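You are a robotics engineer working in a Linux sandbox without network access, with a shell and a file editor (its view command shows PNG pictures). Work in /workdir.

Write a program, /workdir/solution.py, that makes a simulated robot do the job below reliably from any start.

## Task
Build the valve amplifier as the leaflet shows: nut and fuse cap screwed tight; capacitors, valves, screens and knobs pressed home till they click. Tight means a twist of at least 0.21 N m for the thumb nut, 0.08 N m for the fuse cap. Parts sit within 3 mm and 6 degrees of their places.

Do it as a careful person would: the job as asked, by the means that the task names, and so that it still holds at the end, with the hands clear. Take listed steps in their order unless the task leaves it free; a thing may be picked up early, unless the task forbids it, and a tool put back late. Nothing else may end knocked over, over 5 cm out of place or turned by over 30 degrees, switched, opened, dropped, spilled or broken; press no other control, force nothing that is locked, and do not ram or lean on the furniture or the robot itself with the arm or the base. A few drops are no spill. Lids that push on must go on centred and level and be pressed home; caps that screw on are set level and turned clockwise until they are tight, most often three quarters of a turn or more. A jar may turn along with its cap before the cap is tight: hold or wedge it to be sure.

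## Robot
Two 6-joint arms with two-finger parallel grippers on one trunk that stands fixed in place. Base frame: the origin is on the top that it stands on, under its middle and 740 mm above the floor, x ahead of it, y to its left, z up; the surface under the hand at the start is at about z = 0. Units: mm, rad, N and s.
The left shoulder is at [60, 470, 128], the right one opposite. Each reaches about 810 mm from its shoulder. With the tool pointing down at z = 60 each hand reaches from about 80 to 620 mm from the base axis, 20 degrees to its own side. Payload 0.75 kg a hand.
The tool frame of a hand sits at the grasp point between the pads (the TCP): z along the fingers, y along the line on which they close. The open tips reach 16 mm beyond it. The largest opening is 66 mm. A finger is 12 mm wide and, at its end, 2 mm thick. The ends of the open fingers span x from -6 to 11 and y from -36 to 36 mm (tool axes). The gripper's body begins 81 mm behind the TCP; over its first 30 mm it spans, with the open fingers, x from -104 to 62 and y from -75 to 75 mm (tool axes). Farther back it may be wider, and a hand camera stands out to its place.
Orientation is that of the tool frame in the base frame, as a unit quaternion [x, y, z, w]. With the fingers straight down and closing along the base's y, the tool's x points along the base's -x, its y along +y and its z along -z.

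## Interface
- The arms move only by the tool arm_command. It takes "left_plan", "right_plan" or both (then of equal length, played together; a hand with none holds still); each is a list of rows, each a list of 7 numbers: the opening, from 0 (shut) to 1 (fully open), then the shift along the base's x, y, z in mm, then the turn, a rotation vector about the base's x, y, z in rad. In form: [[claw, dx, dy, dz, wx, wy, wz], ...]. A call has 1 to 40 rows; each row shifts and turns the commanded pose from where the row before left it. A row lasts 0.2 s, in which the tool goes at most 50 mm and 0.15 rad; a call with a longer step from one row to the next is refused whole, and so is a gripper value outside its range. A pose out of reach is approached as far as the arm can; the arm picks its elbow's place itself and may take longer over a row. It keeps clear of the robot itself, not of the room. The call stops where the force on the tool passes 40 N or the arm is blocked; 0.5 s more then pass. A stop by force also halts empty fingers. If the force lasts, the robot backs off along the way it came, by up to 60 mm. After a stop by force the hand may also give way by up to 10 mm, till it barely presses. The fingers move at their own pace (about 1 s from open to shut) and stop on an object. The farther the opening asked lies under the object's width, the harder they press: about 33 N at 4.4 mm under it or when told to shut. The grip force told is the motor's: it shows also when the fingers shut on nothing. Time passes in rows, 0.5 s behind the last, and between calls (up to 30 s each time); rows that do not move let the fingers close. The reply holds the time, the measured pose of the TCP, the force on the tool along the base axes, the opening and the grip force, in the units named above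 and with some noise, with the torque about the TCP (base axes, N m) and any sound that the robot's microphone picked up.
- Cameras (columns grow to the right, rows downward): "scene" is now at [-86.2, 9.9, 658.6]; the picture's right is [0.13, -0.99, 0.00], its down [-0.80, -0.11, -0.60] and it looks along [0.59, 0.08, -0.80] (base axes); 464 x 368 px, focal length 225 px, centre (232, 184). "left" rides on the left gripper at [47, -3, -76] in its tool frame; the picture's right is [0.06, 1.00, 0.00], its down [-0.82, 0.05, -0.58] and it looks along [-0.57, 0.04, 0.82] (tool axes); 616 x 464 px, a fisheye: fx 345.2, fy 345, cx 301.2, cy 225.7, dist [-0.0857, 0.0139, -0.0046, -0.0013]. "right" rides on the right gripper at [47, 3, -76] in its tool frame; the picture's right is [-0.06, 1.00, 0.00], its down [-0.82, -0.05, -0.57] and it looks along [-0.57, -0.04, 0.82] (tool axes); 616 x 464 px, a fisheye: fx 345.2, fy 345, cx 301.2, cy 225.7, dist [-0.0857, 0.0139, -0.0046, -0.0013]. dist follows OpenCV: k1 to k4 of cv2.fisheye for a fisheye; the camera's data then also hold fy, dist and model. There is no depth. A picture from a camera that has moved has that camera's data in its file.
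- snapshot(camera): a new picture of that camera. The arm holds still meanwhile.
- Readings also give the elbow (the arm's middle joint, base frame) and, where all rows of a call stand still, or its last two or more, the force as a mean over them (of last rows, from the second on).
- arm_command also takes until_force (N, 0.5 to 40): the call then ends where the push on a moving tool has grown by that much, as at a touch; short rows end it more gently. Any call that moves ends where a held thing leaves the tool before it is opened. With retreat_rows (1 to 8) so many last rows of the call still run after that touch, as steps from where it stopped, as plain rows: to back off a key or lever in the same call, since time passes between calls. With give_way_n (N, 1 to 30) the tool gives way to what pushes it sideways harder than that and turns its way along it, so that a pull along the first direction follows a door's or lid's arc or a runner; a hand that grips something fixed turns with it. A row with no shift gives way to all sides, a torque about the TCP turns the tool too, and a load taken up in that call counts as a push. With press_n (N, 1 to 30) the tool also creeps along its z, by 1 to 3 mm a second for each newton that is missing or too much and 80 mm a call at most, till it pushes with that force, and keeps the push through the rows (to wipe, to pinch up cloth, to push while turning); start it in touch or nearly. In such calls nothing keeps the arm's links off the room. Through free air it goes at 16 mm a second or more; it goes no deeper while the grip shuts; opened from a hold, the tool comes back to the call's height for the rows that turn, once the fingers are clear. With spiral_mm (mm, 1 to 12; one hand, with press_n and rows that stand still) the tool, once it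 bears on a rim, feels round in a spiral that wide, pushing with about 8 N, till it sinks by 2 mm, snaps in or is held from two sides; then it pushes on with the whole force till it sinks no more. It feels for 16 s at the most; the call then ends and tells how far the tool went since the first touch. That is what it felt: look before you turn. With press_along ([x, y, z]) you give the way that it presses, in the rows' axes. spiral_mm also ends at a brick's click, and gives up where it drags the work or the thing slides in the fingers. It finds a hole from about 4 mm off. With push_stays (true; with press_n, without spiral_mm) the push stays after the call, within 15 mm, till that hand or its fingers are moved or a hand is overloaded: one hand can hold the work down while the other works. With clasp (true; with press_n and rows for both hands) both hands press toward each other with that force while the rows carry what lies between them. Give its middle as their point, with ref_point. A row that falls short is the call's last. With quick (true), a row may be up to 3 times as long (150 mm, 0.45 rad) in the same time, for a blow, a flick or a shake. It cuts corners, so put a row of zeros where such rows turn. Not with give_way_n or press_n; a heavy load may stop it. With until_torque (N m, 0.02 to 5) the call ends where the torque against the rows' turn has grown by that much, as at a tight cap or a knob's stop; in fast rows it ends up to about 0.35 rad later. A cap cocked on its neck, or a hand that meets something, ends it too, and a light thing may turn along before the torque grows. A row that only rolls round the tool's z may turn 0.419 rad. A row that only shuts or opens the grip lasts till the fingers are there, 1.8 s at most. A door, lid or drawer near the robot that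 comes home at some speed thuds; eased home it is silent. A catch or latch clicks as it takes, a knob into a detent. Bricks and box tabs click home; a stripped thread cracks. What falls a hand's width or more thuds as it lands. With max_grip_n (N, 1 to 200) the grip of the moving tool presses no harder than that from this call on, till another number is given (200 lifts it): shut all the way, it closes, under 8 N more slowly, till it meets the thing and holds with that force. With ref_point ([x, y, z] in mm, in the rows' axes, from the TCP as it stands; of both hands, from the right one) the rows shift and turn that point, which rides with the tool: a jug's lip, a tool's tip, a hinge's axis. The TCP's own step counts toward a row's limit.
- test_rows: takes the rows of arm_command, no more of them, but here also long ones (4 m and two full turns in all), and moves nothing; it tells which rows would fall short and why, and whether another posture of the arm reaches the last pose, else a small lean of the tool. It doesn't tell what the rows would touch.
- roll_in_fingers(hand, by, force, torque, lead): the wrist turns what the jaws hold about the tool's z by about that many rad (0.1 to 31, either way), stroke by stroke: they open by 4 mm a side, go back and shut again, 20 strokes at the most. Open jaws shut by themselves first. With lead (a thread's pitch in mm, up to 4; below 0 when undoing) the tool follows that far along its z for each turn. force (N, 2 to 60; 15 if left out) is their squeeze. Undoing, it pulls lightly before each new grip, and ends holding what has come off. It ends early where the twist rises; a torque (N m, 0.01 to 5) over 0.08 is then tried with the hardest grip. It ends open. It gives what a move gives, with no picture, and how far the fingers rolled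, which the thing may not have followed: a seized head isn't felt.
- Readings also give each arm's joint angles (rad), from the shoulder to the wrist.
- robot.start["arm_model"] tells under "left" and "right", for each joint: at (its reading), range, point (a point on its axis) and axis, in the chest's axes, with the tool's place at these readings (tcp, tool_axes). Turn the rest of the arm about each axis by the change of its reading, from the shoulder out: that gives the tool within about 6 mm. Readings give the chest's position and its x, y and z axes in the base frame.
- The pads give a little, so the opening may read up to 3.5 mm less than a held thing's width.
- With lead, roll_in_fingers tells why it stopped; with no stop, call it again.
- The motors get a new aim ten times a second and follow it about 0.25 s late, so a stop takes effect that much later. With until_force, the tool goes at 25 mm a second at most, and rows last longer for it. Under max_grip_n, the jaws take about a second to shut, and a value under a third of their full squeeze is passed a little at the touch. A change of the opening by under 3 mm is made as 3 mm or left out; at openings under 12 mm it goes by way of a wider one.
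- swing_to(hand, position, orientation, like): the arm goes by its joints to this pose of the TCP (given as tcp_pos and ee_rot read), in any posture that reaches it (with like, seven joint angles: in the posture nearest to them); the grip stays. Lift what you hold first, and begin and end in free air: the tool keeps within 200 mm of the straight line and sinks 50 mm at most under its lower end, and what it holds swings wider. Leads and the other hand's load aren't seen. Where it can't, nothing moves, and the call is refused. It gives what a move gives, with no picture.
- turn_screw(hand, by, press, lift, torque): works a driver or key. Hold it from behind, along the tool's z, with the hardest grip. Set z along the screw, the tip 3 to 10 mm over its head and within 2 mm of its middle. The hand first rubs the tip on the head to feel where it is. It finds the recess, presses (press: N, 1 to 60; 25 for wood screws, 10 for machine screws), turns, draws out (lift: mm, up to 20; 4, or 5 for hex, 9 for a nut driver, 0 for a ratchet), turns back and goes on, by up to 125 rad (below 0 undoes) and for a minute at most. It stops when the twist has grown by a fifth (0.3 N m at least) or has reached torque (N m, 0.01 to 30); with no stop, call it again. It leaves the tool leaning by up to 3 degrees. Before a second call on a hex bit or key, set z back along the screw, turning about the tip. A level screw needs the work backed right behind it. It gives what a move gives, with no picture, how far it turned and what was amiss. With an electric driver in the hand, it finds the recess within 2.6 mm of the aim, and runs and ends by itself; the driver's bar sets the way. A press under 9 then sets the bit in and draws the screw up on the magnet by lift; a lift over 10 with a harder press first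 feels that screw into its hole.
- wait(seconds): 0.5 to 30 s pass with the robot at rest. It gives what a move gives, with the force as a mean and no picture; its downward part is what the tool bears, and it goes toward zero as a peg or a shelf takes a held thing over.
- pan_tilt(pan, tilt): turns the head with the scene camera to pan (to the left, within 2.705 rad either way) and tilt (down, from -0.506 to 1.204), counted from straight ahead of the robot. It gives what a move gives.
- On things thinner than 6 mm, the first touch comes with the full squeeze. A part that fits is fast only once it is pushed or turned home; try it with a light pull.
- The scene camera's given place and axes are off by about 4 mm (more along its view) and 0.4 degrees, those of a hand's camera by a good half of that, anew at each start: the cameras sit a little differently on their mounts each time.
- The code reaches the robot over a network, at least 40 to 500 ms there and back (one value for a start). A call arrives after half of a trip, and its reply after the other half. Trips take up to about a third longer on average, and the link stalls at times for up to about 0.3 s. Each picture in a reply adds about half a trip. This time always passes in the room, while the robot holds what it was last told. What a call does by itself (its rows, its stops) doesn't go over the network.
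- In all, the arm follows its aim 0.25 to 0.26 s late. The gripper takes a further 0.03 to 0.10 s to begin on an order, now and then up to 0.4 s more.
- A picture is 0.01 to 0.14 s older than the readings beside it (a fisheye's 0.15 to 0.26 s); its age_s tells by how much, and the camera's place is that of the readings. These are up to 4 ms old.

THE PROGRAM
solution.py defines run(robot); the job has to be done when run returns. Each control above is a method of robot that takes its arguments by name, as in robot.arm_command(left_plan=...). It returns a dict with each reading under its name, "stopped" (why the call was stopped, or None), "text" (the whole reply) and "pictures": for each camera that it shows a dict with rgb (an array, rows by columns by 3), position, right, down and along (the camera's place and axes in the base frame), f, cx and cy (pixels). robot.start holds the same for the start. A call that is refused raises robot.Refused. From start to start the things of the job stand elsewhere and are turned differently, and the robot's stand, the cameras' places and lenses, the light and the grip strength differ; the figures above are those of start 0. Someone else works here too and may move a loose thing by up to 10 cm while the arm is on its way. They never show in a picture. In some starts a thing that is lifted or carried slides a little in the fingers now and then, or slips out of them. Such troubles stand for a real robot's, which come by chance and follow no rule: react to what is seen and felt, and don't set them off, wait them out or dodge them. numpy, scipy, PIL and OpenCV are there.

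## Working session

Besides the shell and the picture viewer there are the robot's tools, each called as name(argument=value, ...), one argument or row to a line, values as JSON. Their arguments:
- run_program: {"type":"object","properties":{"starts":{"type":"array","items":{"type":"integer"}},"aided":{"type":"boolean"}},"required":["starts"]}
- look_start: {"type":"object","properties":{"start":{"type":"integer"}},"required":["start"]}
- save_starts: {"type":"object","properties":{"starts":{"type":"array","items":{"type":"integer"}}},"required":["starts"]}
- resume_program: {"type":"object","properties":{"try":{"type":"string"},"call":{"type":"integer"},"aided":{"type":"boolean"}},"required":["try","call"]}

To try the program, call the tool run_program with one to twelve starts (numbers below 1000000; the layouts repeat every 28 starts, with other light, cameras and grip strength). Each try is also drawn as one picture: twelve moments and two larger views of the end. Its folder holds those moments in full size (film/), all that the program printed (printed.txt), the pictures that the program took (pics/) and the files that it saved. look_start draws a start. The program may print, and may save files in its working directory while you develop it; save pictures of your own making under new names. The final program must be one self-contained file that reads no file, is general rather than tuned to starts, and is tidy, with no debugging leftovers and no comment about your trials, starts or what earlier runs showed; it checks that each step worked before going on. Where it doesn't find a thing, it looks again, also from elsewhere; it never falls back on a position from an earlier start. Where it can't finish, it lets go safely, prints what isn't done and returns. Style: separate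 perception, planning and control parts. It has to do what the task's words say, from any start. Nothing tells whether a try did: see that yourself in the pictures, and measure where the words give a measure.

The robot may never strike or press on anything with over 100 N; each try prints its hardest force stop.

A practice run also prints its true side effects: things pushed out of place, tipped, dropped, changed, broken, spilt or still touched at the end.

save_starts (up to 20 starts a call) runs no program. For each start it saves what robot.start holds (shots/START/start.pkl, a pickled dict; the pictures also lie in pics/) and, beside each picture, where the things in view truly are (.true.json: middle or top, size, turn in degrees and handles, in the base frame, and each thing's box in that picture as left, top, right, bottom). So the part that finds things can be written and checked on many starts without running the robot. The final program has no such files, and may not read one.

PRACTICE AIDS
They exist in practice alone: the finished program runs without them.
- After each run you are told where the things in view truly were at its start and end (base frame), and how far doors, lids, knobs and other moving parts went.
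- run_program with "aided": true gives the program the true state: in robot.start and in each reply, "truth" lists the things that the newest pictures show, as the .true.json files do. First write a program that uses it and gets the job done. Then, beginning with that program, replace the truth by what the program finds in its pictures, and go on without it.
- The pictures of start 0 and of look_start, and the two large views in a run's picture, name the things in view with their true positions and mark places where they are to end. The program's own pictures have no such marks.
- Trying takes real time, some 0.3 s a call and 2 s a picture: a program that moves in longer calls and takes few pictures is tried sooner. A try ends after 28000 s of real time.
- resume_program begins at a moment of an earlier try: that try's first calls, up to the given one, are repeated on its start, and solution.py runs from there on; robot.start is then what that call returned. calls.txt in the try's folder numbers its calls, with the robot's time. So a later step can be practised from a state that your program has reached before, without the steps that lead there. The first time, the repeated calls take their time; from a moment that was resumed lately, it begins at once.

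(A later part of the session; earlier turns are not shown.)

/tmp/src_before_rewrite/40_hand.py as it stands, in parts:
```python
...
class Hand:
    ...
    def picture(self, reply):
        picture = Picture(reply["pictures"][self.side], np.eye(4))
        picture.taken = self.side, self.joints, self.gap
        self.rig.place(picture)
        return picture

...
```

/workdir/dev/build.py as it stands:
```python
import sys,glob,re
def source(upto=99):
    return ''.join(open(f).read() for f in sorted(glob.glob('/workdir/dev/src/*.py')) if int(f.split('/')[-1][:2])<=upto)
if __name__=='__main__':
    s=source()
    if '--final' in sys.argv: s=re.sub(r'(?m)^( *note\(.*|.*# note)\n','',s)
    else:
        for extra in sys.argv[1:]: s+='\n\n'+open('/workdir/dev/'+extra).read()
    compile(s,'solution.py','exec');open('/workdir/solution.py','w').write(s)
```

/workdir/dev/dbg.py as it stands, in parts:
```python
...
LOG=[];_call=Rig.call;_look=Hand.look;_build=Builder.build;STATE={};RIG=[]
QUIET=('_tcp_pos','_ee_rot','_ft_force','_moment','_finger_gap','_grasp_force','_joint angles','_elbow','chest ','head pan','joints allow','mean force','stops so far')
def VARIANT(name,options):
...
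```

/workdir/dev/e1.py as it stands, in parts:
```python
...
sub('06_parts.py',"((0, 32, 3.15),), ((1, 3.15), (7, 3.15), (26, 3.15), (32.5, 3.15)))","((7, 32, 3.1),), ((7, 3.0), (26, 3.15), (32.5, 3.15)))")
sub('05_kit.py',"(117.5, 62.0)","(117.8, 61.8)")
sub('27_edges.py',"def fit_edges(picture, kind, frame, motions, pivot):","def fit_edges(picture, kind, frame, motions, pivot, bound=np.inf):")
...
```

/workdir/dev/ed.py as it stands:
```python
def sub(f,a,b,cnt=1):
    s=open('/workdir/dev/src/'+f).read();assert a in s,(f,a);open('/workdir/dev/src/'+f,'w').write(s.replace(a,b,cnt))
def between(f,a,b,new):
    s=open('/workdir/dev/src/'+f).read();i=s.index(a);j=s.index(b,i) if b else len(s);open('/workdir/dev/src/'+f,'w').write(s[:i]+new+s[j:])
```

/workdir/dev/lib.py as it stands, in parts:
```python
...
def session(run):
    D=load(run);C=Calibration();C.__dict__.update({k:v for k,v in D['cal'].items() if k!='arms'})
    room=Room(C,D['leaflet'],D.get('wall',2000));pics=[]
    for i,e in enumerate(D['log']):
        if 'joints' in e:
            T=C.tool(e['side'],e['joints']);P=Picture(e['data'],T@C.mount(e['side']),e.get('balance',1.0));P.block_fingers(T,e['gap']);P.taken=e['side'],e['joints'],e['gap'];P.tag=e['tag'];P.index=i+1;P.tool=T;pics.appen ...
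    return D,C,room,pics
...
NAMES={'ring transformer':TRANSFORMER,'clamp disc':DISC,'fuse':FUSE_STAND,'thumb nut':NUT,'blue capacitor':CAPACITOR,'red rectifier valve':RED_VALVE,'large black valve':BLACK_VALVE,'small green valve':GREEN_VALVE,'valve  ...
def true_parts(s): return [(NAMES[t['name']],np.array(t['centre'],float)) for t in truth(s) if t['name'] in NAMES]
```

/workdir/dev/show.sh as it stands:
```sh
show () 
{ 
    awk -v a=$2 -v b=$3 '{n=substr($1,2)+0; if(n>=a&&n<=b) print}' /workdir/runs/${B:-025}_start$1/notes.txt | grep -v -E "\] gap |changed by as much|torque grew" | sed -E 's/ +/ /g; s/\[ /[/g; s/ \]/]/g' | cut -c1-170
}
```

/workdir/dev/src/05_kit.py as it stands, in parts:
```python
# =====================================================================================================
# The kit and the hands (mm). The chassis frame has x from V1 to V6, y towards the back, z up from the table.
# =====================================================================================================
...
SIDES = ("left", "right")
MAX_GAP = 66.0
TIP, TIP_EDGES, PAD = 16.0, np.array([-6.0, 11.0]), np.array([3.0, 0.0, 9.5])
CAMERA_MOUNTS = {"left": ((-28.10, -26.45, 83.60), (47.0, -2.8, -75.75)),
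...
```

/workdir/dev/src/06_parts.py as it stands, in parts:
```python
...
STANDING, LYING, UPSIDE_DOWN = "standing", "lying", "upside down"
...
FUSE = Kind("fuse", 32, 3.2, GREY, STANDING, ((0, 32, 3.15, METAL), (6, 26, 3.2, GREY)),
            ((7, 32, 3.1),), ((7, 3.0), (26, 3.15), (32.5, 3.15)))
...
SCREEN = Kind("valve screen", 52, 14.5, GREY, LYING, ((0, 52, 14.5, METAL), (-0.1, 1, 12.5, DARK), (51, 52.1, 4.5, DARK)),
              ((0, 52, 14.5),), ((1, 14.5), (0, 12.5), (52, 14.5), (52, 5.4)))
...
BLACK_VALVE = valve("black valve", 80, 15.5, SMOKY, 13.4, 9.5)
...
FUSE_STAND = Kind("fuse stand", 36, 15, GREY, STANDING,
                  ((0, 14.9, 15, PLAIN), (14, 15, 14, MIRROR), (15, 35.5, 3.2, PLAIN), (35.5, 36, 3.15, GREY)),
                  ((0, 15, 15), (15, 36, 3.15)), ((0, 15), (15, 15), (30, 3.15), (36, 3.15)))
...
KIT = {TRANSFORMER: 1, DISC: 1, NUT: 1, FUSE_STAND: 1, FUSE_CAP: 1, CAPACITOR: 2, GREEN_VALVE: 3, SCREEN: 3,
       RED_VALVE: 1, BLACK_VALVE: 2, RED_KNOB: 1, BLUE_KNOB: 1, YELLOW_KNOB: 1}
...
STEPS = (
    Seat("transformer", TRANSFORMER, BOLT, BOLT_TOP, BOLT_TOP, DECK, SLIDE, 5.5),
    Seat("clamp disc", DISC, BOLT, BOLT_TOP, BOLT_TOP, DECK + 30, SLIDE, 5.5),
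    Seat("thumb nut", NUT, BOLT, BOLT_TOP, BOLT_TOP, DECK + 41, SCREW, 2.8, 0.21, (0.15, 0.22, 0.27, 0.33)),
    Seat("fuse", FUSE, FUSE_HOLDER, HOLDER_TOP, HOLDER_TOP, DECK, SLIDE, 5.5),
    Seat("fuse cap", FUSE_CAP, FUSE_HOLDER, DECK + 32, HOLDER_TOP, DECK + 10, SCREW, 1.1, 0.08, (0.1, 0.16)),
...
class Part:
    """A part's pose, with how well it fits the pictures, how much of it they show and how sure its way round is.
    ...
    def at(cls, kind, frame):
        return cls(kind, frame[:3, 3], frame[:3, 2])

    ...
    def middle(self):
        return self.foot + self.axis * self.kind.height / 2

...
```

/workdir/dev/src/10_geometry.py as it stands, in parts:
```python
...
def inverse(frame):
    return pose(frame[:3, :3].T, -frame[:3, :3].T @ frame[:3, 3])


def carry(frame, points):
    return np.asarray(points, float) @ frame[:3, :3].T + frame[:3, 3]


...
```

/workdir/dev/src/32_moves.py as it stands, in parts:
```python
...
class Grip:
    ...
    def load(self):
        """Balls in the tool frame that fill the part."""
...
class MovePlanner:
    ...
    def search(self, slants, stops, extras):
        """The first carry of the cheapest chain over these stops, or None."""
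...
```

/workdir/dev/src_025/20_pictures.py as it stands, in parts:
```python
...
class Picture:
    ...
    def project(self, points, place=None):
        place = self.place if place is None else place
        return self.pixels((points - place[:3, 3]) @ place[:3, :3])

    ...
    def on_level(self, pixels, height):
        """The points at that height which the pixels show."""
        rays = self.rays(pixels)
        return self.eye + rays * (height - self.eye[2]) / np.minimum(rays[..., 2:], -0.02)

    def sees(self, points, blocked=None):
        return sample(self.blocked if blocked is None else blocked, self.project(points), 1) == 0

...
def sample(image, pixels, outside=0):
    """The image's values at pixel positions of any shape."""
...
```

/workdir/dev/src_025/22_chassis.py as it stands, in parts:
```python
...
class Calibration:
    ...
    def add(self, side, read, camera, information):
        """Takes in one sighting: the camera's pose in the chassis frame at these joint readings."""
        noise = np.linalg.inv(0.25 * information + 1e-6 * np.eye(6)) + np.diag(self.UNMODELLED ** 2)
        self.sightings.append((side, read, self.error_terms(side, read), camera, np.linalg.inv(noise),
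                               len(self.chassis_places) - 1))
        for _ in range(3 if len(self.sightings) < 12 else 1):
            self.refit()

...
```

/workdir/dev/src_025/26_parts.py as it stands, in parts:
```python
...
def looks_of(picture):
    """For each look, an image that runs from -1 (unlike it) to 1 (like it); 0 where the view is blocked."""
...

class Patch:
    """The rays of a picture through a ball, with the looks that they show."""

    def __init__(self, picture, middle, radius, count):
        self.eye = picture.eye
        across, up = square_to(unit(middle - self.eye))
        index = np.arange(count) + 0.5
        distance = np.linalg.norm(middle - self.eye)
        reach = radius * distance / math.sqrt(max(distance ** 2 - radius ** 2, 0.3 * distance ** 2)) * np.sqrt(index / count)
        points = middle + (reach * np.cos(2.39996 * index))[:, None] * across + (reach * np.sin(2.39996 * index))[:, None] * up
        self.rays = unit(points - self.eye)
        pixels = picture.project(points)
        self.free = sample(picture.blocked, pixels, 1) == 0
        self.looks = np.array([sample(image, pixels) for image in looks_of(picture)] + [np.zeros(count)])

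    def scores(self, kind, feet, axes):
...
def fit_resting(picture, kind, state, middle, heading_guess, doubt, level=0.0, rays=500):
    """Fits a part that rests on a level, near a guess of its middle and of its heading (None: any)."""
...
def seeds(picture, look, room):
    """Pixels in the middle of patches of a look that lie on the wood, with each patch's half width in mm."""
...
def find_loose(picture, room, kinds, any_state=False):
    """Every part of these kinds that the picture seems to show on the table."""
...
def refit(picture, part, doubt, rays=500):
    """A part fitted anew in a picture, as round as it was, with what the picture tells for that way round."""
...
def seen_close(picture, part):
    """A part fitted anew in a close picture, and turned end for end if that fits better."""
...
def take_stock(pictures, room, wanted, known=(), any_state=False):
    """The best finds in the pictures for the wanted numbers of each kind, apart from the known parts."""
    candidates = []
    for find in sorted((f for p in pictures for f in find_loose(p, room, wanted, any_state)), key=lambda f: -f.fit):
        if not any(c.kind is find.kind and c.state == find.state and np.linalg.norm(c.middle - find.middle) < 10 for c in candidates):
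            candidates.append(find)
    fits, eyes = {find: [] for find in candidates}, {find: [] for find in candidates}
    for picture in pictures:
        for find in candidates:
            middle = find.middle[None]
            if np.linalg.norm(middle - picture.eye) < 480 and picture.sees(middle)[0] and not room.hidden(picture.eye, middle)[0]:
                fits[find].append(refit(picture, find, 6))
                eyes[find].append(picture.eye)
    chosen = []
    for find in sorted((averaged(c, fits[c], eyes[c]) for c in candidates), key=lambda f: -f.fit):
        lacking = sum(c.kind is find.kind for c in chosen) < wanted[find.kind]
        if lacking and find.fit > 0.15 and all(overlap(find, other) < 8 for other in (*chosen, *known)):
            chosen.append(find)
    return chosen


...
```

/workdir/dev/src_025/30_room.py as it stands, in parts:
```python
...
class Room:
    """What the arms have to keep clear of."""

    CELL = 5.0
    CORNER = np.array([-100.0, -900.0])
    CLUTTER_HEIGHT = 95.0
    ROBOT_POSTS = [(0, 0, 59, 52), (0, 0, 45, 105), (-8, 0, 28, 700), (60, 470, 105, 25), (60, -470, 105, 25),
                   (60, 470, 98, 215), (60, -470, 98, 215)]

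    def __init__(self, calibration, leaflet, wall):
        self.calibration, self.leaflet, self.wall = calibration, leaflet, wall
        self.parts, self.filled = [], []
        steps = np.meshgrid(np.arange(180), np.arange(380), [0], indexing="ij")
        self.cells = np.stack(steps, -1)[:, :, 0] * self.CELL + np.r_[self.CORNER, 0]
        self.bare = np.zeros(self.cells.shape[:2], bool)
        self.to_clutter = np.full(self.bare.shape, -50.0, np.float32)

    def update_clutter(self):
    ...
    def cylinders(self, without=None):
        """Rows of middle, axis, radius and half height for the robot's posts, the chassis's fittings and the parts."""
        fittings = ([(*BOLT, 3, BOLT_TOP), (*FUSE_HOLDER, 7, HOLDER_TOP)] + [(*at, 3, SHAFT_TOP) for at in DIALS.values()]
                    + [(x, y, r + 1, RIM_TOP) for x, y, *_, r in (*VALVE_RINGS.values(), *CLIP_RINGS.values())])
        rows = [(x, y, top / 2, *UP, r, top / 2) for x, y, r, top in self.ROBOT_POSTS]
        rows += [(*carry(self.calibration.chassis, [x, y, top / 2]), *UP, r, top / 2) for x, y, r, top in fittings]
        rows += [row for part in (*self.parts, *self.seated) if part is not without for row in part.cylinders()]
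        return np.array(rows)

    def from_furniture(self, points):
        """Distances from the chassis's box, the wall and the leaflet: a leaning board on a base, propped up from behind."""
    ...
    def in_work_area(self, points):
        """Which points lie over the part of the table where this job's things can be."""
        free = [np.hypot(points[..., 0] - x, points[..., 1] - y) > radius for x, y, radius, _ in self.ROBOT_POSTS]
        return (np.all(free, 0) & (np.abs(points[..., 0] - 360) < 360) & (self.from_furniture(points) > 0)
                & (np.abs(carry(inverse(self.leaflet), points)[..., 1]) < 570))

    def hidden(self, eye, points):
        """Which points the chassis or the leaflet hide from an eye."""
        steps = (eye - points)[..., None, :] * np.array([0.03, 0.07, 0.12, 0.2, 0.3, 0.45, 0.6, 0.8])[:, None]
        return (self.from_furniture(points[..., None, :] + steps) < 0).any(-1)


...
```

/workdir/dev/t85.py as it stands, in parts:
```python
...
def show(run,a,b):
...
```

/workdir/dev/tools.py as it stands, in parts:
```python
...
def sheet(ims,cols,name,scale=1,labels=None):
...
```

View /workdir/runs/026_start398/film.png

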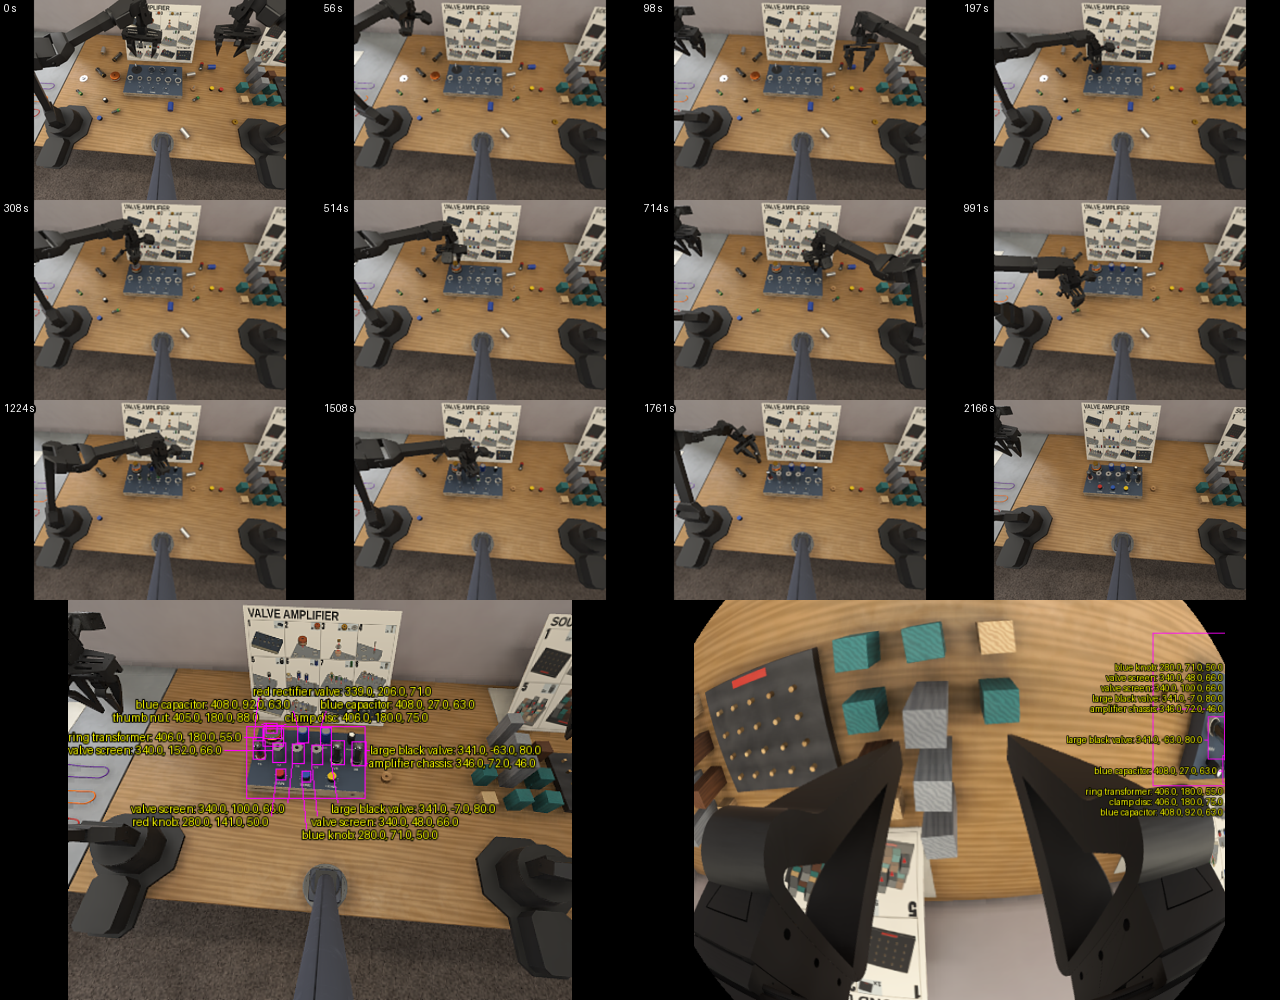

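```bash
cd /workdir/dev; cat > t115.py <<'EOF'
from lib import *
import glob,re
for d in sorted(glob.glob('/workdir/runs/%s_start*'%sys.argv[1])):
    run=d.split('/')[-1];D=load(run);L=D['log'];worst=(0,'');wt=(0,'');wz=(0,'');seen=set()
    for e in L:
        if not e['tag'].startswith('after') or 'truth' not in e: continue
        seat=[s for s in STEPS if s.name==e['tag'][6:]][0];ch=D['cal']['chassis'] if 'chassis' in D['cal'] else e['chassis']
        want=carry(e['chassis'],[*seat.at[:2],seat.home+seat.kind.height/2])
        c=[t for t in e['truth'] if NAMES.get(t[0]) is (FUSE_STAND if seat.kind is FUSE else seat.kind)]
        if not c: continue
        t=min(c,key=lambda t:np.linalg.norm(t[1]-want));seen.add(seat.name)
        worst=max(worst,(round(float(np.hypot(*(t[1]-want)[:2])),1),seat.name));wz=max(wz,(round(abs(float(t[1][2]-want[2])),1),seat.name));wt=max(wt,(t[2] or 0,seat.name))
    n=open(d+'/notes.txt').read()
    print(run[-3:],len(seen),'xy',worst,'z',wz,'tilt',wt,'sounds',len(re.findall('heard: .*(snap|click)',n)),' '.join(m[0]+('P' if 'pass' in m[1] else '') for m in re.findall(r'slow ([\d.]+) (\w+)',n)))
EOF
OMP_NUM_THREADS=1 python3 t115.py 026; . ./show.sh; B=026 show 419 900 962 | grep -v "^\[9[0-9]* [0-9]*s\] *settled" | head -20
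```

```text
392 16 xy (4.8, 'clamp disc') z (0.8, 'GAIN') tilt (0, 'transformer') sounds 14 0.15P 0.15 0.22 0.27 0.33 0.10 0.16
396 16 xy (6.7, 'screen V4') z (0.8, 'GAIN') tilt (0, 'transformer') sounds 14 0.15 0.22 0.27 0.33 0.10 0.16
397 16 xy (3.3, 'thumb nut') z (0.7, 'GAIN') tilt (0, 'transformer') sounds 14 0.15 0.22 0.27P 0.10 0.16
398 16 xy (10.1, 'GAIN') z (0.8, 'GAIN') tilt (0, 'transformer') sounds 14 0.15 0.22 0.27 0.33P 0.10 0.16
401 16 xy (4.4, 'fuse') z (0.8, 'GAIN') tilt (0, 'transformer') sounds 14 0.15 0.22 0.27 0.33 0.10 0.16
402 16 xy (8.0, 'V6') z (0.8, 'GAIN') tilt (0, 'transformer') sounds 14 0.15 0.22 0.27 0.33P 0.10 0.16
403 16 xy (4.0, 'C1') z (0.7, 'GAIN') tilt (0, 'transformer') sounds 14 0.15 0.22P 0.15 0.22 0.27 0.33 0.10 0.16
404 16 xy (4.1, 'fuse') z (0.8, 'GAIN') tilt (0, 'transformer') sounds 14 0.15 0.22 0.27 0.33 0.10 0.16
407 16 xy (4.2, 'thumb nut') z (0.8, 'GAIN') tilt (0, 'transformer') sounds 14 0.15 0.22 0.27 0.33 0.10 0.16
414 16 xy (2.8, 'V3') z (0.8, 'GAIN') tilt (0, 'transformer') sounds 14 0.15 0.22 0.27 0.33P 0.10 0.16
418 16 xy (3.0, 'V1') z (0.8, 'GAIN') tilt (0, 'transformer') sounds 14 0.15 0.22P 0.15 0.22 0.27 0.33 0.10 0.16
419 16 xy (3.6, 'V1') z (0.8, 'GAIN') tilt (0, 'transformer') sounds 14 0.15 0.22 0.27 0.33 0.10 0.16
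[927 1899s] search black valve 2000 []
[927 1899s] TROUBLE no black valve is to be seen where a hand gets at it
[955 1958s] search black valve 2000 [(([95. , 331.4, 15.5]), 'lying', np.float64(0.22))]
[958 1972s] look black valve lying fit 0.47 view 1.00 way 0.17 0.89 moved [-1.4 -3. 0.] turn 178.16
[958 1972s] plan left 116 35.88 16.00 [93.5 328.5 15.5] [-0.2 1. 0.] -> (([300. , 340. , 15.5]), 'lying')
[962 1981s] at False [0.5 -1.1 0.6] [-0.3 0.1 2.9]
```

```bash
cd /workdir/dev; cat > t116.py <<'EOF'
from lib import *
import glob,re
for d in sorted(glob.glob('/workdir/runs/%s_start*'%sys.argv[1])):
    run=d.split('/')[-1];D=load(run);L=D['log'];s=''
    for l in open(d+'/notes.txt'):
        if 'TIGHT' in l: break
        m=re.search(r'^\[(\d+) .*(slow [\d.]+ \w+ ?[\d.]*|rolled True)',l)
        if m:
            e=L[int(m[1])-1];side=[k for k in e['args'] if 'plan' in k][0][:-5]
            s+=' | %s M%.2f g%.0f'%(m[2][5:].replace('by ','').replace('d True',''),e['o'][side+'_moment'][2],e['o'][side+'_grasp_force'])
    print(run[-3:],s[-230:])
EOF
OMP_NUM_THREADS=1 python3 t116.py 026;  . ./show.sh; B=026 show 397 128 160 | grep -v "settled\|track\|centre\|regrip" | tail -14
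```

```text
392  |  M-0.15 g32 | 0.15 passed M0.19 g32 |  M-0.22 g32 | 0.15 0.015 M-0.07 g32 | 0.22 0.034 M0.01 g33 | 0.27 0.115 M-0.10 g32 | 0.33 0.073 M0.00 g32
396  |  M-0.15 g32 | 0.15 0.017 M0.02 g32 | 0.22 0.121 M0.00 g32 | 0.27 0.087 M0.00 g32 | 0.33 0.056 M-0.01 g32
397  |  M-0.16 g33 | 0.15 0.009 M-0.01 g33 | 0.22 0.080 M-0.01 g33 | 0.27 passed M0.05 g33
398  |  M-0.19 g34 | 0.15 0.015 M-0.03 g33 | 0.22 0.082 M-0.02 g33 | 0.27 0.100 M-0.13 g33 | 0.33 passed M0.07 g34
401  |  M-0.16 g32 | 0.15 0.053 M-0.03 g33 | 0.22 0.097 M0.00 g33 | 0.27 0.079 M0.02 g34 | 0.33 0.133 M-0.11 g33
402  |  M-0.21 g33 | 0.15 0.014 M-0.04 g33 | 0.22 0.045 M-0.04 g33 | 0.27 0.059 M-0.10 g33 | 0.33 passed M0.20 g33
403  |  M-0.12 g33 | 0.15 0.127 M-0.05 g33 | 0.22 passed M0.18 g33 |  M-0.20 g33 | 0.15 0.021 M-0.15 g33 | 0.22 0.056 M0.01 g32 | 0.27 0.040 M-0.01 g33 | 0.33 0.136 M-0.06 g33
404  |  M-0.19 g33 | 0.15 0.025 M0.00 g34 | 0.22 0.127 M-0.06 g33 | 0.27 0.018 M-0.05 g33 | 0.33 0.120 M-0.12 g33
407  |  M-0.19 g33 | 0.15 0.015 M-0.15 g33 | 0.22 0.067 M0.01 g33 | 0.27 0.064 M0.02 g32 | 0.33 0.103 M-0.09 g33
414  |  M-0.14 g33 | 0.15 0.101 M-0.10 g33 | 0.22 0.133 M0.00 g34 | 0.27 0.094 M-0.06 g33 | 0.33 passed M-0.06 g33
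418  |  M-0.11 g34 | 0.15 0.080 M-0.14 g33 | 0.22 passed M0.08 g33 |  M-0.23 g33 | 0.15 0.016 M-0.17 g33 | 0.22 0.042 M-0.03 g33 | 0.27 0.038 M-0.03 g33 | 0.33 0.103 M-0.01 g33
419  |  M-0.15 g33 | 0.15 0.021 M-0.16 g33 | 0.22 0.087 M-0.04 g33 | 0.27 0.064 M-0.09 g33 | 0.33 0.121 M-0.04 g33
[130 312s] first [-0.2 -0.3 -3.6] [5.6 -3.2 1.2]
[132 315s] peck [-0.4 0.2 -5.5] [-0.3 -0.1] [3.5 -2.7 9.2] 27.00 True
[133 315s] in hand 0.87 [0.1 -0.1 3.9 0. 0. 0.]
[133 315s] seen [0.2 0.1 -5.4]
[133 315s] roll range 2.67 -2.73
[135 322s] rolled False [-0.5 1.4 10.3] [-0.4 -0.4 86.3] 27.00
[135 322s] turned 2.04 False
[146 357s] rolled False [-3.1 2.9 7.7] [0.9 0. 85.3] 26.60
[146 357s] turned 7.16 False
[156 391s] rolled False [-4.5 4.3 5.4] [0.8 -0.4 84.8] 26.20
[156 391s] turned 12.29 False
```

```bash
cd /workdir/dev; cat > t117.py <<'EOF'
from lib import *
def look_at(run,kind,mid,ranges):
    D,C,room,pics=session(run);ims=[];lab=[]
    for P in pics:
        if not any(a<=P.index<=b for a,b in ranges): continue
        m=np.array(mid,float)[None];dist=np.linalg.norm(m-P.eye)
        if dist>560 or not P.sees(m)[0]: continue
        px=P.project(m)[0].astype(int);pad=cv2.copyMakeBorder(P.rgb,80,80,80,80,cv2.BORDER_CONSTANT);im=cv2.resize(pad[px[1]+10:px[1]+150,px[0]+10:px[0]+150],None,fx=2,fy=2,interpolation=cv2.INTER_CUBIC)
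        f=[f for f in find_loose(P,room,[kind]) if np.linalg.norm(f.middle-m)<25]
        g=fit_resting(P,kind,LYING,m[0],None,10)
        ims.append(im);lab.append('%d d%.0f %s g%.2f v%.1f'%(P.index,dist,' '.join('%.2f'%x.fit for x in f),g.fit,g.view))
    return ims,lab
a,b=look_at('026_start419',BLACK_VALVE,[95,327,15.5],[(0,55),(895,960)]);c,d=look_at('026_start407',SCREEN,[591,-169,14.5],[(0,55),(670,712)])
sheet(a+c,6,'v',labels=b+d)
EOF
OMP_NUM_THREADS=1 python3 t117.py
```

```text
(no output)
```

View /workdir/v/v.png

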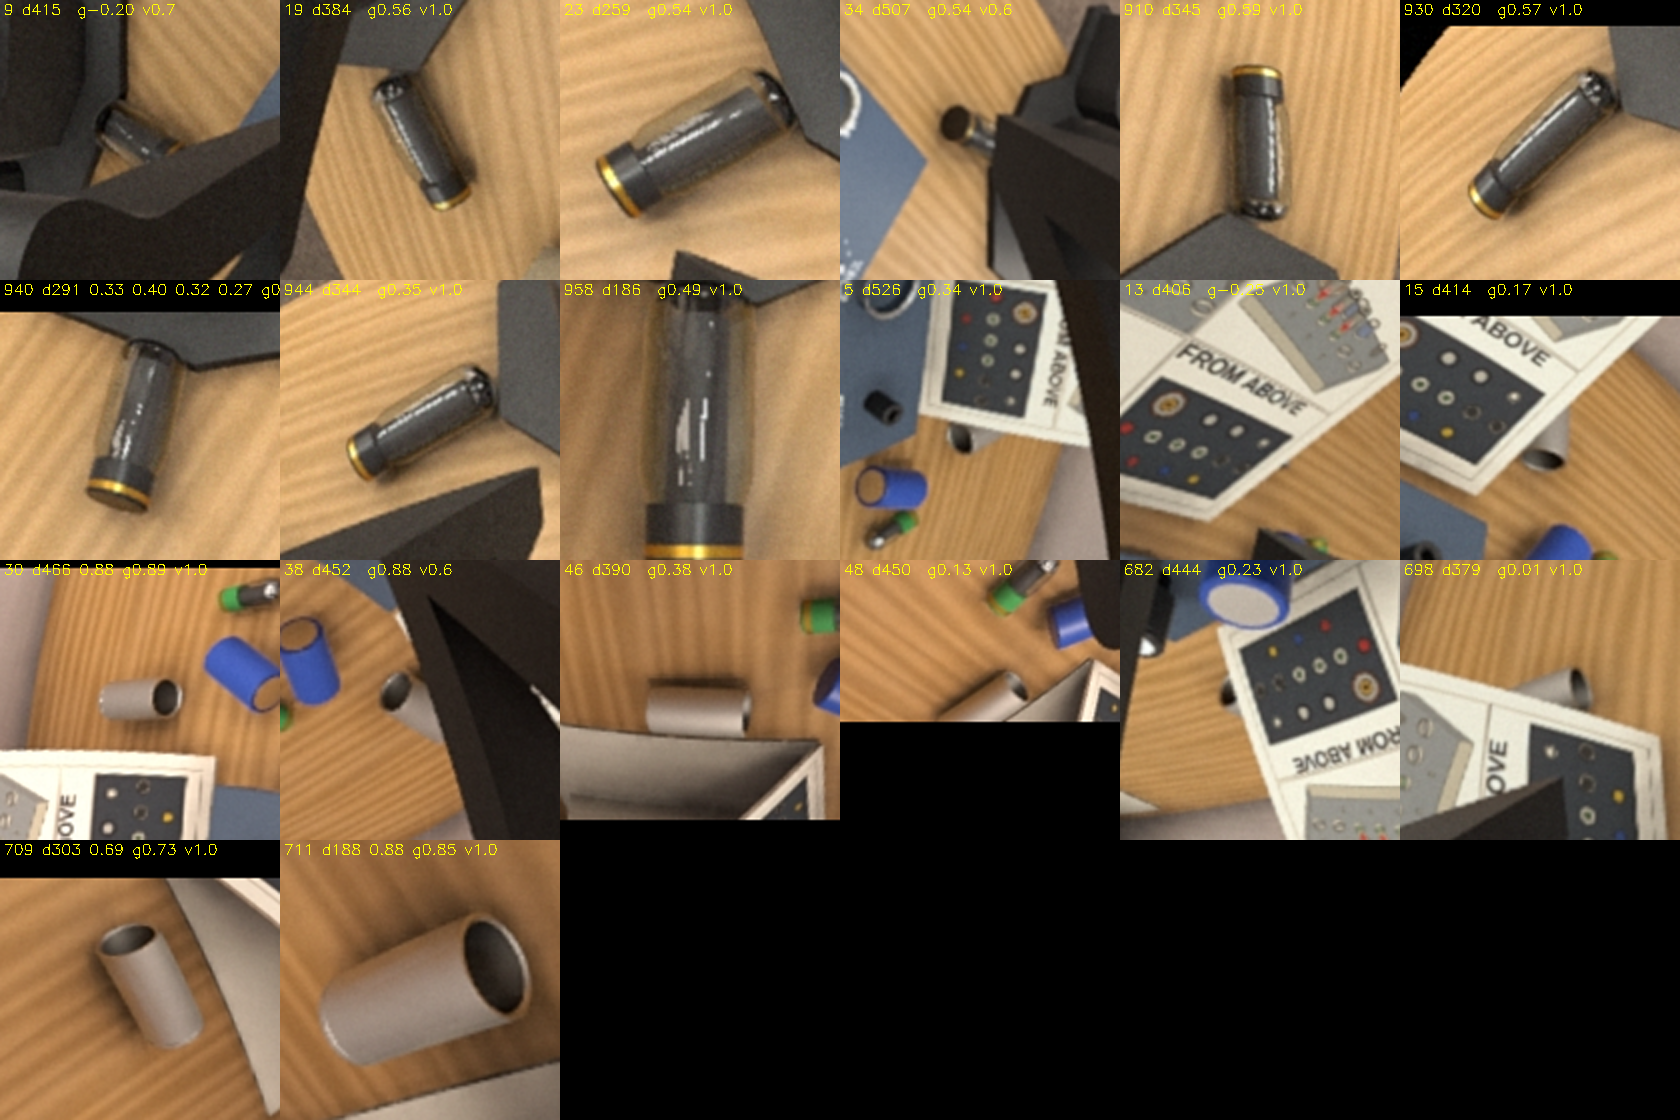

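```bash
cd /workdir/dev; cat > t118.py <<'EOF'
from lib import *
D,C,room,pics=session('026_start419');m=np.array([95,327,15.5]);ims=[]
for P in pics:
    if P.index not in (19,23,910,930,944): continue
    px=P.project(m[None])[0];L=looks_of(P)
    print(P.index,[(np.round(P.on_level(p,15.)[:2]),round(float(w),1)) for p,w in seeds(P,SMOKY,room) if np.linalg.norm(p-px)<70])
    px=px.astype(int);pad=cv2.copyMakeBorder(np.uint8(127+127*L[SMOKY]),80,80,80,80,cv2.BORDER_CONSTANT);ims.append(cv2.cvtColor(cv2.resize(pad[px[1]+10:px[1]+150,px[0]+10:px[0]+150],None,fx=2,fy=2),cv2.COLOR_GRAY2RGB))
    for p,w in seeds(P,SMOKY,room):
        if np.linalg.norm(p-px)<50:
            f=fit_resting(P,BLACK_VALVE,LYING,P.on_level(p,15.5),None,8+80/3);print('   ',f.middle,f.axis,f.fit,f.view)
sheet(ims,5,'v')
EOF
OMP_NUM_THREADS=1 python3 t118.py
```

```text
19 [(array([ 90., 353.]), 14.5), (array([ 89., 354.]), 14.6), (array([ 89., 356.]), 14.5), (array([103., 306.]), 15.1)]
    [113.9  399.46  15.5 ] [-0.54 -0.84  0.  ] -0.32287133425451775 1.0
    [112.15 400.64  15.5 ] [-0.5  -0.87  0.  ] -0.37390329541874967 1.0
    [113.92 399.11  15.5 ] [-0.56 -0.83  0.  ] -0.2560322779122899 1.0
    [ 95.82 352.24  15.5 ] [-0.08 -1.    0.  ] 0.042664574228650554 1.0
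23 [(array([ 94., 330.]), 12.1), (array([ 99., 314.]), 11.8)]
    [ 89.21 355.7   15.5 ] [ 0.24 -0.97  0.  ] -0.04611114170214936 1.0
    [ 90.85 348.26  15.5 ] [ 0.3  -0.95  0.  ] 0.05273449172922651 1.0
910 [(array([104., 307.]), 14.5), (array([ 93., 347.]), 13.2), (array([ 93., 348.]), 13.2)]
    [ 96.51 355.44  15.5 ] [ 0.06 -1.    0.  ] 0.0475218552004425 1.0
    [104.61 380.08  15.5 ] [-0.6 -0.8  0. ] 0.037185553494065715 0.9824561403508771
    [110.6  384.33  15.5 ] [-0.58 -0.81  0.  ] 0.013037205492352655 0.9913793103448276
930 [(array([103., 303.]), 13.5), (array([ 92., 343.]), 11.8)]
    [ 95.11 354.48  15.5 ] [ 0.09 -1.    0.  ] 0.02040201458869384 1.0
    [105.57 385.8   15.5 ] [-0.55 -0.84  0.  ] -0.2533448053755053 1.0
944 [(array([103., 304.]), 14.7), (array([ 94., 329.]), 13.3), (array([ 91., 343.]), 13.2)]
    [ 91.12 346.83  15.5 ] [ 0.13 -0.99  0.  ] 0.020320411113333492 1.0
    [ 94.02 370.49  15.5 ] [-0.12 -0.99  0.  ] -0.10527492066504951 1.0
    [ 96.43 400.41  15.5 ] [ 0.99 -0.13  0.  ] -0.40490842076329203 0.9743589743589743
```

View /workdir/v/v.png

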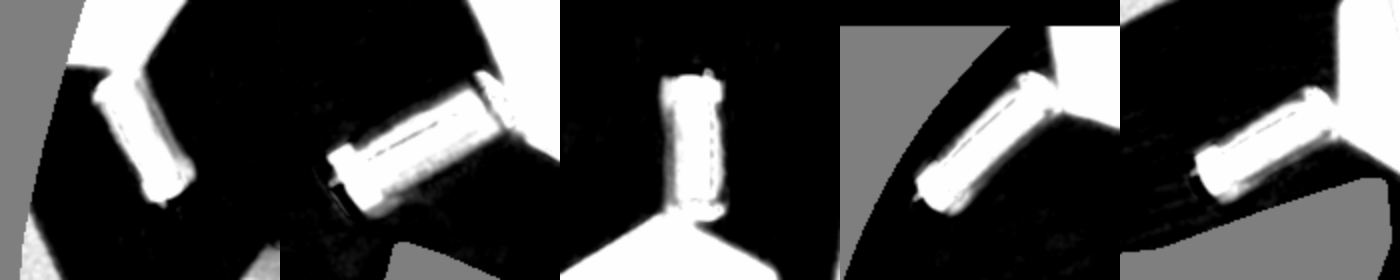

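```bash
cd /workdir/dev; cp -r src src_026; cat > t119.py <<'EOF'
# stock taking on the survey pictures of whole runs, against the truth
from lib import *
import glob
runs=[d.split('/')[-1] for d in sorted(glob.glob('/workdir/runs/%s_start*'%sys.argv[2]))][int(sys.argv[1])::2]
for run in runs:
    D,C,room,pics=session(run);n=[i for i,x in enumerate(D['log']) if x.get('parts')][0];pics=[p for p in pics if p.index<=n]
    found=take_stock(pics,room,KIT);out=[];T=true_parts(int(run.split('start')[1]));low=[]
    for k,c in T:
        f=min([f for f in found if f.kind is k],key=lambda f:np.linalg.norm((f.middle-c)[:2]),default=None)
        if f is None or np.linalg.norm((f.middle-c)[:2])>16: out.append('MISS %s %s'%(k.name,c[:2]))
    for f in found:
        if f.fit<0.3: low.append('%s%s %.2f'%(f.kind.name,f.middle[:2].round(),f.fit))
    print(run[-3:],len(found),len(T),out,low,flush=True)
EOF
for i in 0 1; do OMP_NUM_THREADS=1 timeout 570 python3 t119.py $i 026 > mc$i.txt 2>&1 & done; wait; cat mc0.txt mc1.txt | sort -n | cut -c1-260
python3 - <<'EOF'
from ed import *
sub('30_room.py',"""    ROBOT_POSTS = [(0, 0, 59, 52), (0, 0, 45, 105), (-8, 0, 28, 700), (60, 470, 105, 25), (60, -470, 105, 25),
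                   (60, 470, 98, 215), (60, -470, 98, 215)]
""","")
sub('30_room.py',"in self.ROBOT_POSTS]\n        rows +=","in ROBOT_POSTS]\n        rows +=")
between('30_room.py',"        free = [np.hypot(points[..., 0] - x","                & (np.abs(carry(inverse(self.leaflet)","""        return (off_robot(points) & (np.abs(points[..., 0] - 360) < 360) & (self.from_furniture(points) > 0)
""")
sub('05_kit.py',"MAX_GAP = 66.0\n","""ROBOT_POSTS = [(0, 0, 59, 52), (0, 0, 45, 105), (-8, 0, 28, 700), (60, 470, 105, 25), (60, -470, 105, 25),
               (60, 470, 98, 215), (60, -470, 98, 215)]    # x, y, radius, top
MAX_GAP = 66.0
""")
sub('05_kit.py',"The kit and the hands","The kit and the robot")
sub('26_parts.py','''class Patch:
    """The rays of a picture through a ball, with the looks that they show."""
''','''def off_robot(points):
    """Which points lie beside the robot's own feet."""
    return np.all([np.hypot(points[..., 0] - x, points[..., 1] - y) > radius for x, y, radius, _ in ROBOT_POSTS], 0)


class Patch:
    """The rays of a picture through a ball, with the looks that they show; the robot's dark feet count for nothing."""
''')
sub('26_parts.py',"""        self.free = sample(picture.blocked, pixels, 1) == 0
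        self.looks = np.array([sample(image, pixels) for image in looks_of(picture)] + [np.zeros(count)])
""","""        self.free = (sample(picture.blocked, pixels, 1) == 0) & off_robot(picture.on_level(pixels, 10.0))
        self.looks = np.array([sample(image, pixels) for image in looks_of(picture)] + [np.zeros(count)]) * self.free
""")
between('26_parts.py',"            middle = find.middle[None]\n","    chosen = []","""            hidden = room.hidden(picture.eye, find.foot + np.linspace(0, find.kind.height, 5)[:, None] * find.axis)
            if np.linalg.norm(find.middle - picture.eye) < 480 and picture.sees(find.middle[None])[0] and not hidden[2]:
                seen = refit(picture, find, 6)
                seen.view *= 1 - hidden.mean()
                fits[find].append(seen)
                eyes[find].append(picture.eye)
""")
EOF
```

```text
392 19 15 [] []
396 19 15 [] ['green valve[484. -90.] 0.26']
397 19 15 [] []
398 19 15 [] []
401 19 15 [] []
402 19 15 [] []
403 19 15 [] []
404 19 15 [] []
407 18 15 ['MISS valve screen [ 591. -169.]'] []
414 19 15 [] []
418 19 15 [] []
419 18 15 ['MISS black valve [ 95. 327.]'] []
```

```bash
cd /workdir/dev; for i in 0 1; do OMP_NUM_THREADS=1 timeout 570 python3 t119.py $i 026 > mc$i.txt 2>&1 & done; wait; cat mc0.txt mc1.txt | sort -n | cut -c1-260
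```

```text
392 19 15 [] []
396 19 15 [] []
397 19 15 [] []
398 19 15 [] []
401 19 15 [] []
402 19 15 [] []
403 19 15 [] []
404 19 15 [] []
407 19 15 [] ['valve screen[ 594. -168.] 0.17']
414 19 15 [] []
418 19 15 [] []
419 19 15 [] []
```

```bash
cd /workdir/dev; for i in 0 1; do OMP_NUM_THREADS=1 timeout 570 python3 t119.py $i '02[45]' > mc$i.txt 2>&1 & done; wait; cat mc0.txt mc1.txt | sort -n | cut -c1-260; OMP_NUM_THREADS=1 python3 - <<'EOF'
from lib import *
D,C,room,pics=session('026_start419')
P=[p for p in pics if p.index==958][0]
e=D['log'][957];n,f,a=[x for x in e['parts'] if x[0]=='black valve'][0]
s=seen_close(P,Part(BLACK_VALVE,f,a));print(s.middle,s.axis,s.fit,s.view,s.way_round)
EOF
```

```text
321 19 15 ['MISS black valve [574. 426.]'] []
322 19 15 [] []
323 19 15 [] []
324 19 15 [] []
327 19 15 [] []
330 19 15 [] []
331 19 15 [] []
333 19 15 [] []
335 19 15 [] []
341 19 15 [] []
345 19 15 [] []
346 19 15 [] []
364 19 15 [] []
367 19 15 [] []
369 19 15 [] []
373 19 15 [] []
374 19 15 [] []
376 19 15 [] []
379 19 15 [] []
380 19 15 [] []
384 19 15 [] []
386 19 15 [] []
389 19 15 [] []
391 19 15 [] []
[ 93.12 328.36  15.5 ] [-0.26  0.97  0.  ] 0.7962757553318952 0.9487179487179487 1.9941104422329754
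```

```bash
cd /workdir/dev; . ./show.sh; B=026 show 392 622 627 | cut -c1-200; B=026 show 396 552 557; echo; B=026 show 402 488 506; echo;  B=026 show 398 925 960 | grep -v "settled\|first" | head -40
```

```text
[622 1399s] ===== screen V3
[624 1404s] look valve screen lying fit 0.97 view 1.00 way 1.83 3.00 moved [-1.3 -0.7 0.] turn 0.29
[624 1404s] plan left 50 47.05 6.00 [166.9 351.8 14.5] [0.6 0.8 0.] -> (([180., 260., 26.]), 'standing')
[625 1407s] left hand out of reach, approached as far as the arm can: row 6 (row 6: the arm would meet the robot's body; short by 21.0 mm and 0.052 rad)
[625 1407s] TRAVEL STOP 22
[552 1222s] ===== V4
[554 1229s] look green valve lying fit 0.79 view 1.00 way 6.75 12.61 moved [1.2 -1.9 0.] turn 2.10
[554 1229s] plan left -142 49.43 6.00 [195.7 482.1 10.] [-0.4 0.9 0.] -> (([300., 340., 10.]), 'lying')
[555 1232s] left hand out of reach, approached as far as the arm can: row 7 (row 7: the arm would meet the robot's body; short by 2.0 mm and 0.14 rad)
[555 1232s] TRAVEL STOP 22

[491 1036s] peck [0.7 1. -6.3] [-0.4 -1.1] [2.5 7.8 3.6] 17.80 False
[492 1038s] down [1.1 1.3 1.2] [-4.3 -11.6 1.6] 17.80
[493 1040s] push 8 [0.4 -0.1 1.] [-0.9 -3. 9.2] 17.80
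[494 1042s] push 14 [0.2 -0.5 0.8] [2.7 6.3 17.7] 17.60
[495 1044s] push 20 [-0.2 -2.1 -2.7] [3. 4.7 21.6] 16.90
[498 1049s] ON TOP
[500 1052s] settled 1 [-0.1 -0.5 0.1] [0.2 -0.1 0.2]
[501 1054s] down [0.6 1.9 0.4] [4.9 11.3 8.] 11.90
[502 1056s] push 14 [-1.2 -1.4 -0.9] [1.5 1.2 19.7] 12.10
[503 1058s] heard: snap
[503 1058s] push 20 [-1.4 -1.8 -1.6] [-3.1 -8.4 21.7] 12.30

[926 1965s] in hand 0.60 [-4.5 0.7 -0.7 -0. 0.1 0.]
[926 1965s] track 0.96 shift [-0.2 -0.5 -1.5]
[928 1970s] peck [2.5 5.9 1.4] [0.6 -0.5] [5. 8.1 7.6] 29.50 True
[928 1970s] RIM -1.38
[930 1972s] in hand 0.57 [-0.2 0. 0. 0. -0.2 -0.]
[930 1972s] track 0.92 shift [0.8 -0.4 -0.]
[935 1981s] peck [-1.1 -0.7 -7.9] [0.2 -0.1] [1.5 1.4 3.2] 29.50 False
[936 1982s] down [-1.2 -0.5 -0.4] [-4.8 -7.8 4.2] 29.50
[937 1984s] push 8 [0. -0.1 -0.8] [0.6 0.8 12.9] 29.50
[938 1986s] push 14 [-0.1 -0.1 -1.4] [1.7 1.1 19.3] 29.50
[939 1988s] heard: snap
[939 1988s] push 20 [0.3 0.2 -2.1] [5.8 7.7 27.3] 29.50
[944 1995s] ===== GAIN
[946 2001s] look red knob standing fit 0.79 view 1.00 way 0.00 0.00 moved [1.2 1.4 0.] turn 0.00
[946 2001s] plan right -28 11.32 16.00 [320.3 -309.1 9.8] [0. 0. 1.] -> None
[950 2010s] at False [0.1 1. -0.] [0.4 0. 3.3]
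[951 2012s] taken [10.5 1.3 23.3] [-26.9 0.2 -50.6]
[955 2020s] in hand 0.91 [-0.4 -0.1 -1. -0. -0. -0.]
[955 2020s] track 0.98 shift [-1.2 0.2 -0.7]
```

```bash
cd /workdir/dev; OMP_NUM_THREADS=1 python3 - <<'EOF'
from lib import *
D,C,room,pics=session('024_start321');n=[i for i,x in enumerate(D['log']) if x.get('parts')][0];pics=[p for p in pics if p.index<=n]
print([(f+a*40).round() for k,f,a in D['log'][n]['parts'] if k=='black valve'])
print([(f.middle.round(),f.fit) for f in take_stock(pics,room,KIT) if f.kind is BLACK_VALVE],[c for k,c in true_parts(321) if k is BLACK_VALVE])
print([(i,t) for i,e in enumerate(D['log'][:n+1]) for t in e.get('truth',[]) if 'black' in t[0] and t[1][0]>500][:3])
EOF
. ./show.sh; B=026 show 392 625 650 | grep -v "settled\|first" | head -24
```

```text
[array([379., 338.,  16.]), array([589., 417.,  16.])]
[(array([379., 338.,  16.]), np.float64(0.6277020383035272)), (array([590., 418.,  16.]), np.float64(0.5730114221629019))] [array([367., 345.,  16.]), array([574., 426.,  16.])]
[(2, ('large black valve', [574.0, 426.0, 16.0], 90, [0.0, 31.0])), (4, ('large black valve', [574.0, 426.0, 16.0], 90, [0.0, 31.0])), (6, ('large black valve', [574.0, 426.0, 16.0], 90, [0.0, 31.0]))]
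[625 1407s] left hand out of reach, approached as far as the arm can: row 6 (row 6: the arm would meet the robot's body; short by 21.0 mm and 0.052 rad)
[625 1407s] TRAVEL STOP 22
[630 1416s] at False [0.1 -0. -1.8] [1.6 1.2 10.]
[631 1418s] at False [0.1 -0. -1.8] [1.2 0.1 10.3]
[632 1419s] taken [-20. 0.9 29.8] [43.7 -0. -37.1]
[636 1429s] touch z off -0.26 [0.5 -1.6 -0.1]
[640 1436s] look valve screen standing fit 0.82 view 1.00 way 1.00 0.00 moved [0.6 -1. 0.] turn 0.00
[640 1436s] plan left 0 0.02 16.00 [180.6 258.6 26.] [0. 0. 1.] -> None
[644 1445s] at False [0.4 -0.1 0.2] [0.1 -0.5 3.5]
[645 1447s] taken [1.9 0.2 39.7] [0.2 0.2 -57.3]
[649 1454s] in hand 0.82 [0.5 0. -0. -0. -0.2 0.]
[649 1454s] track 1.00 shift [-0.5 0.3 -0.2]
```

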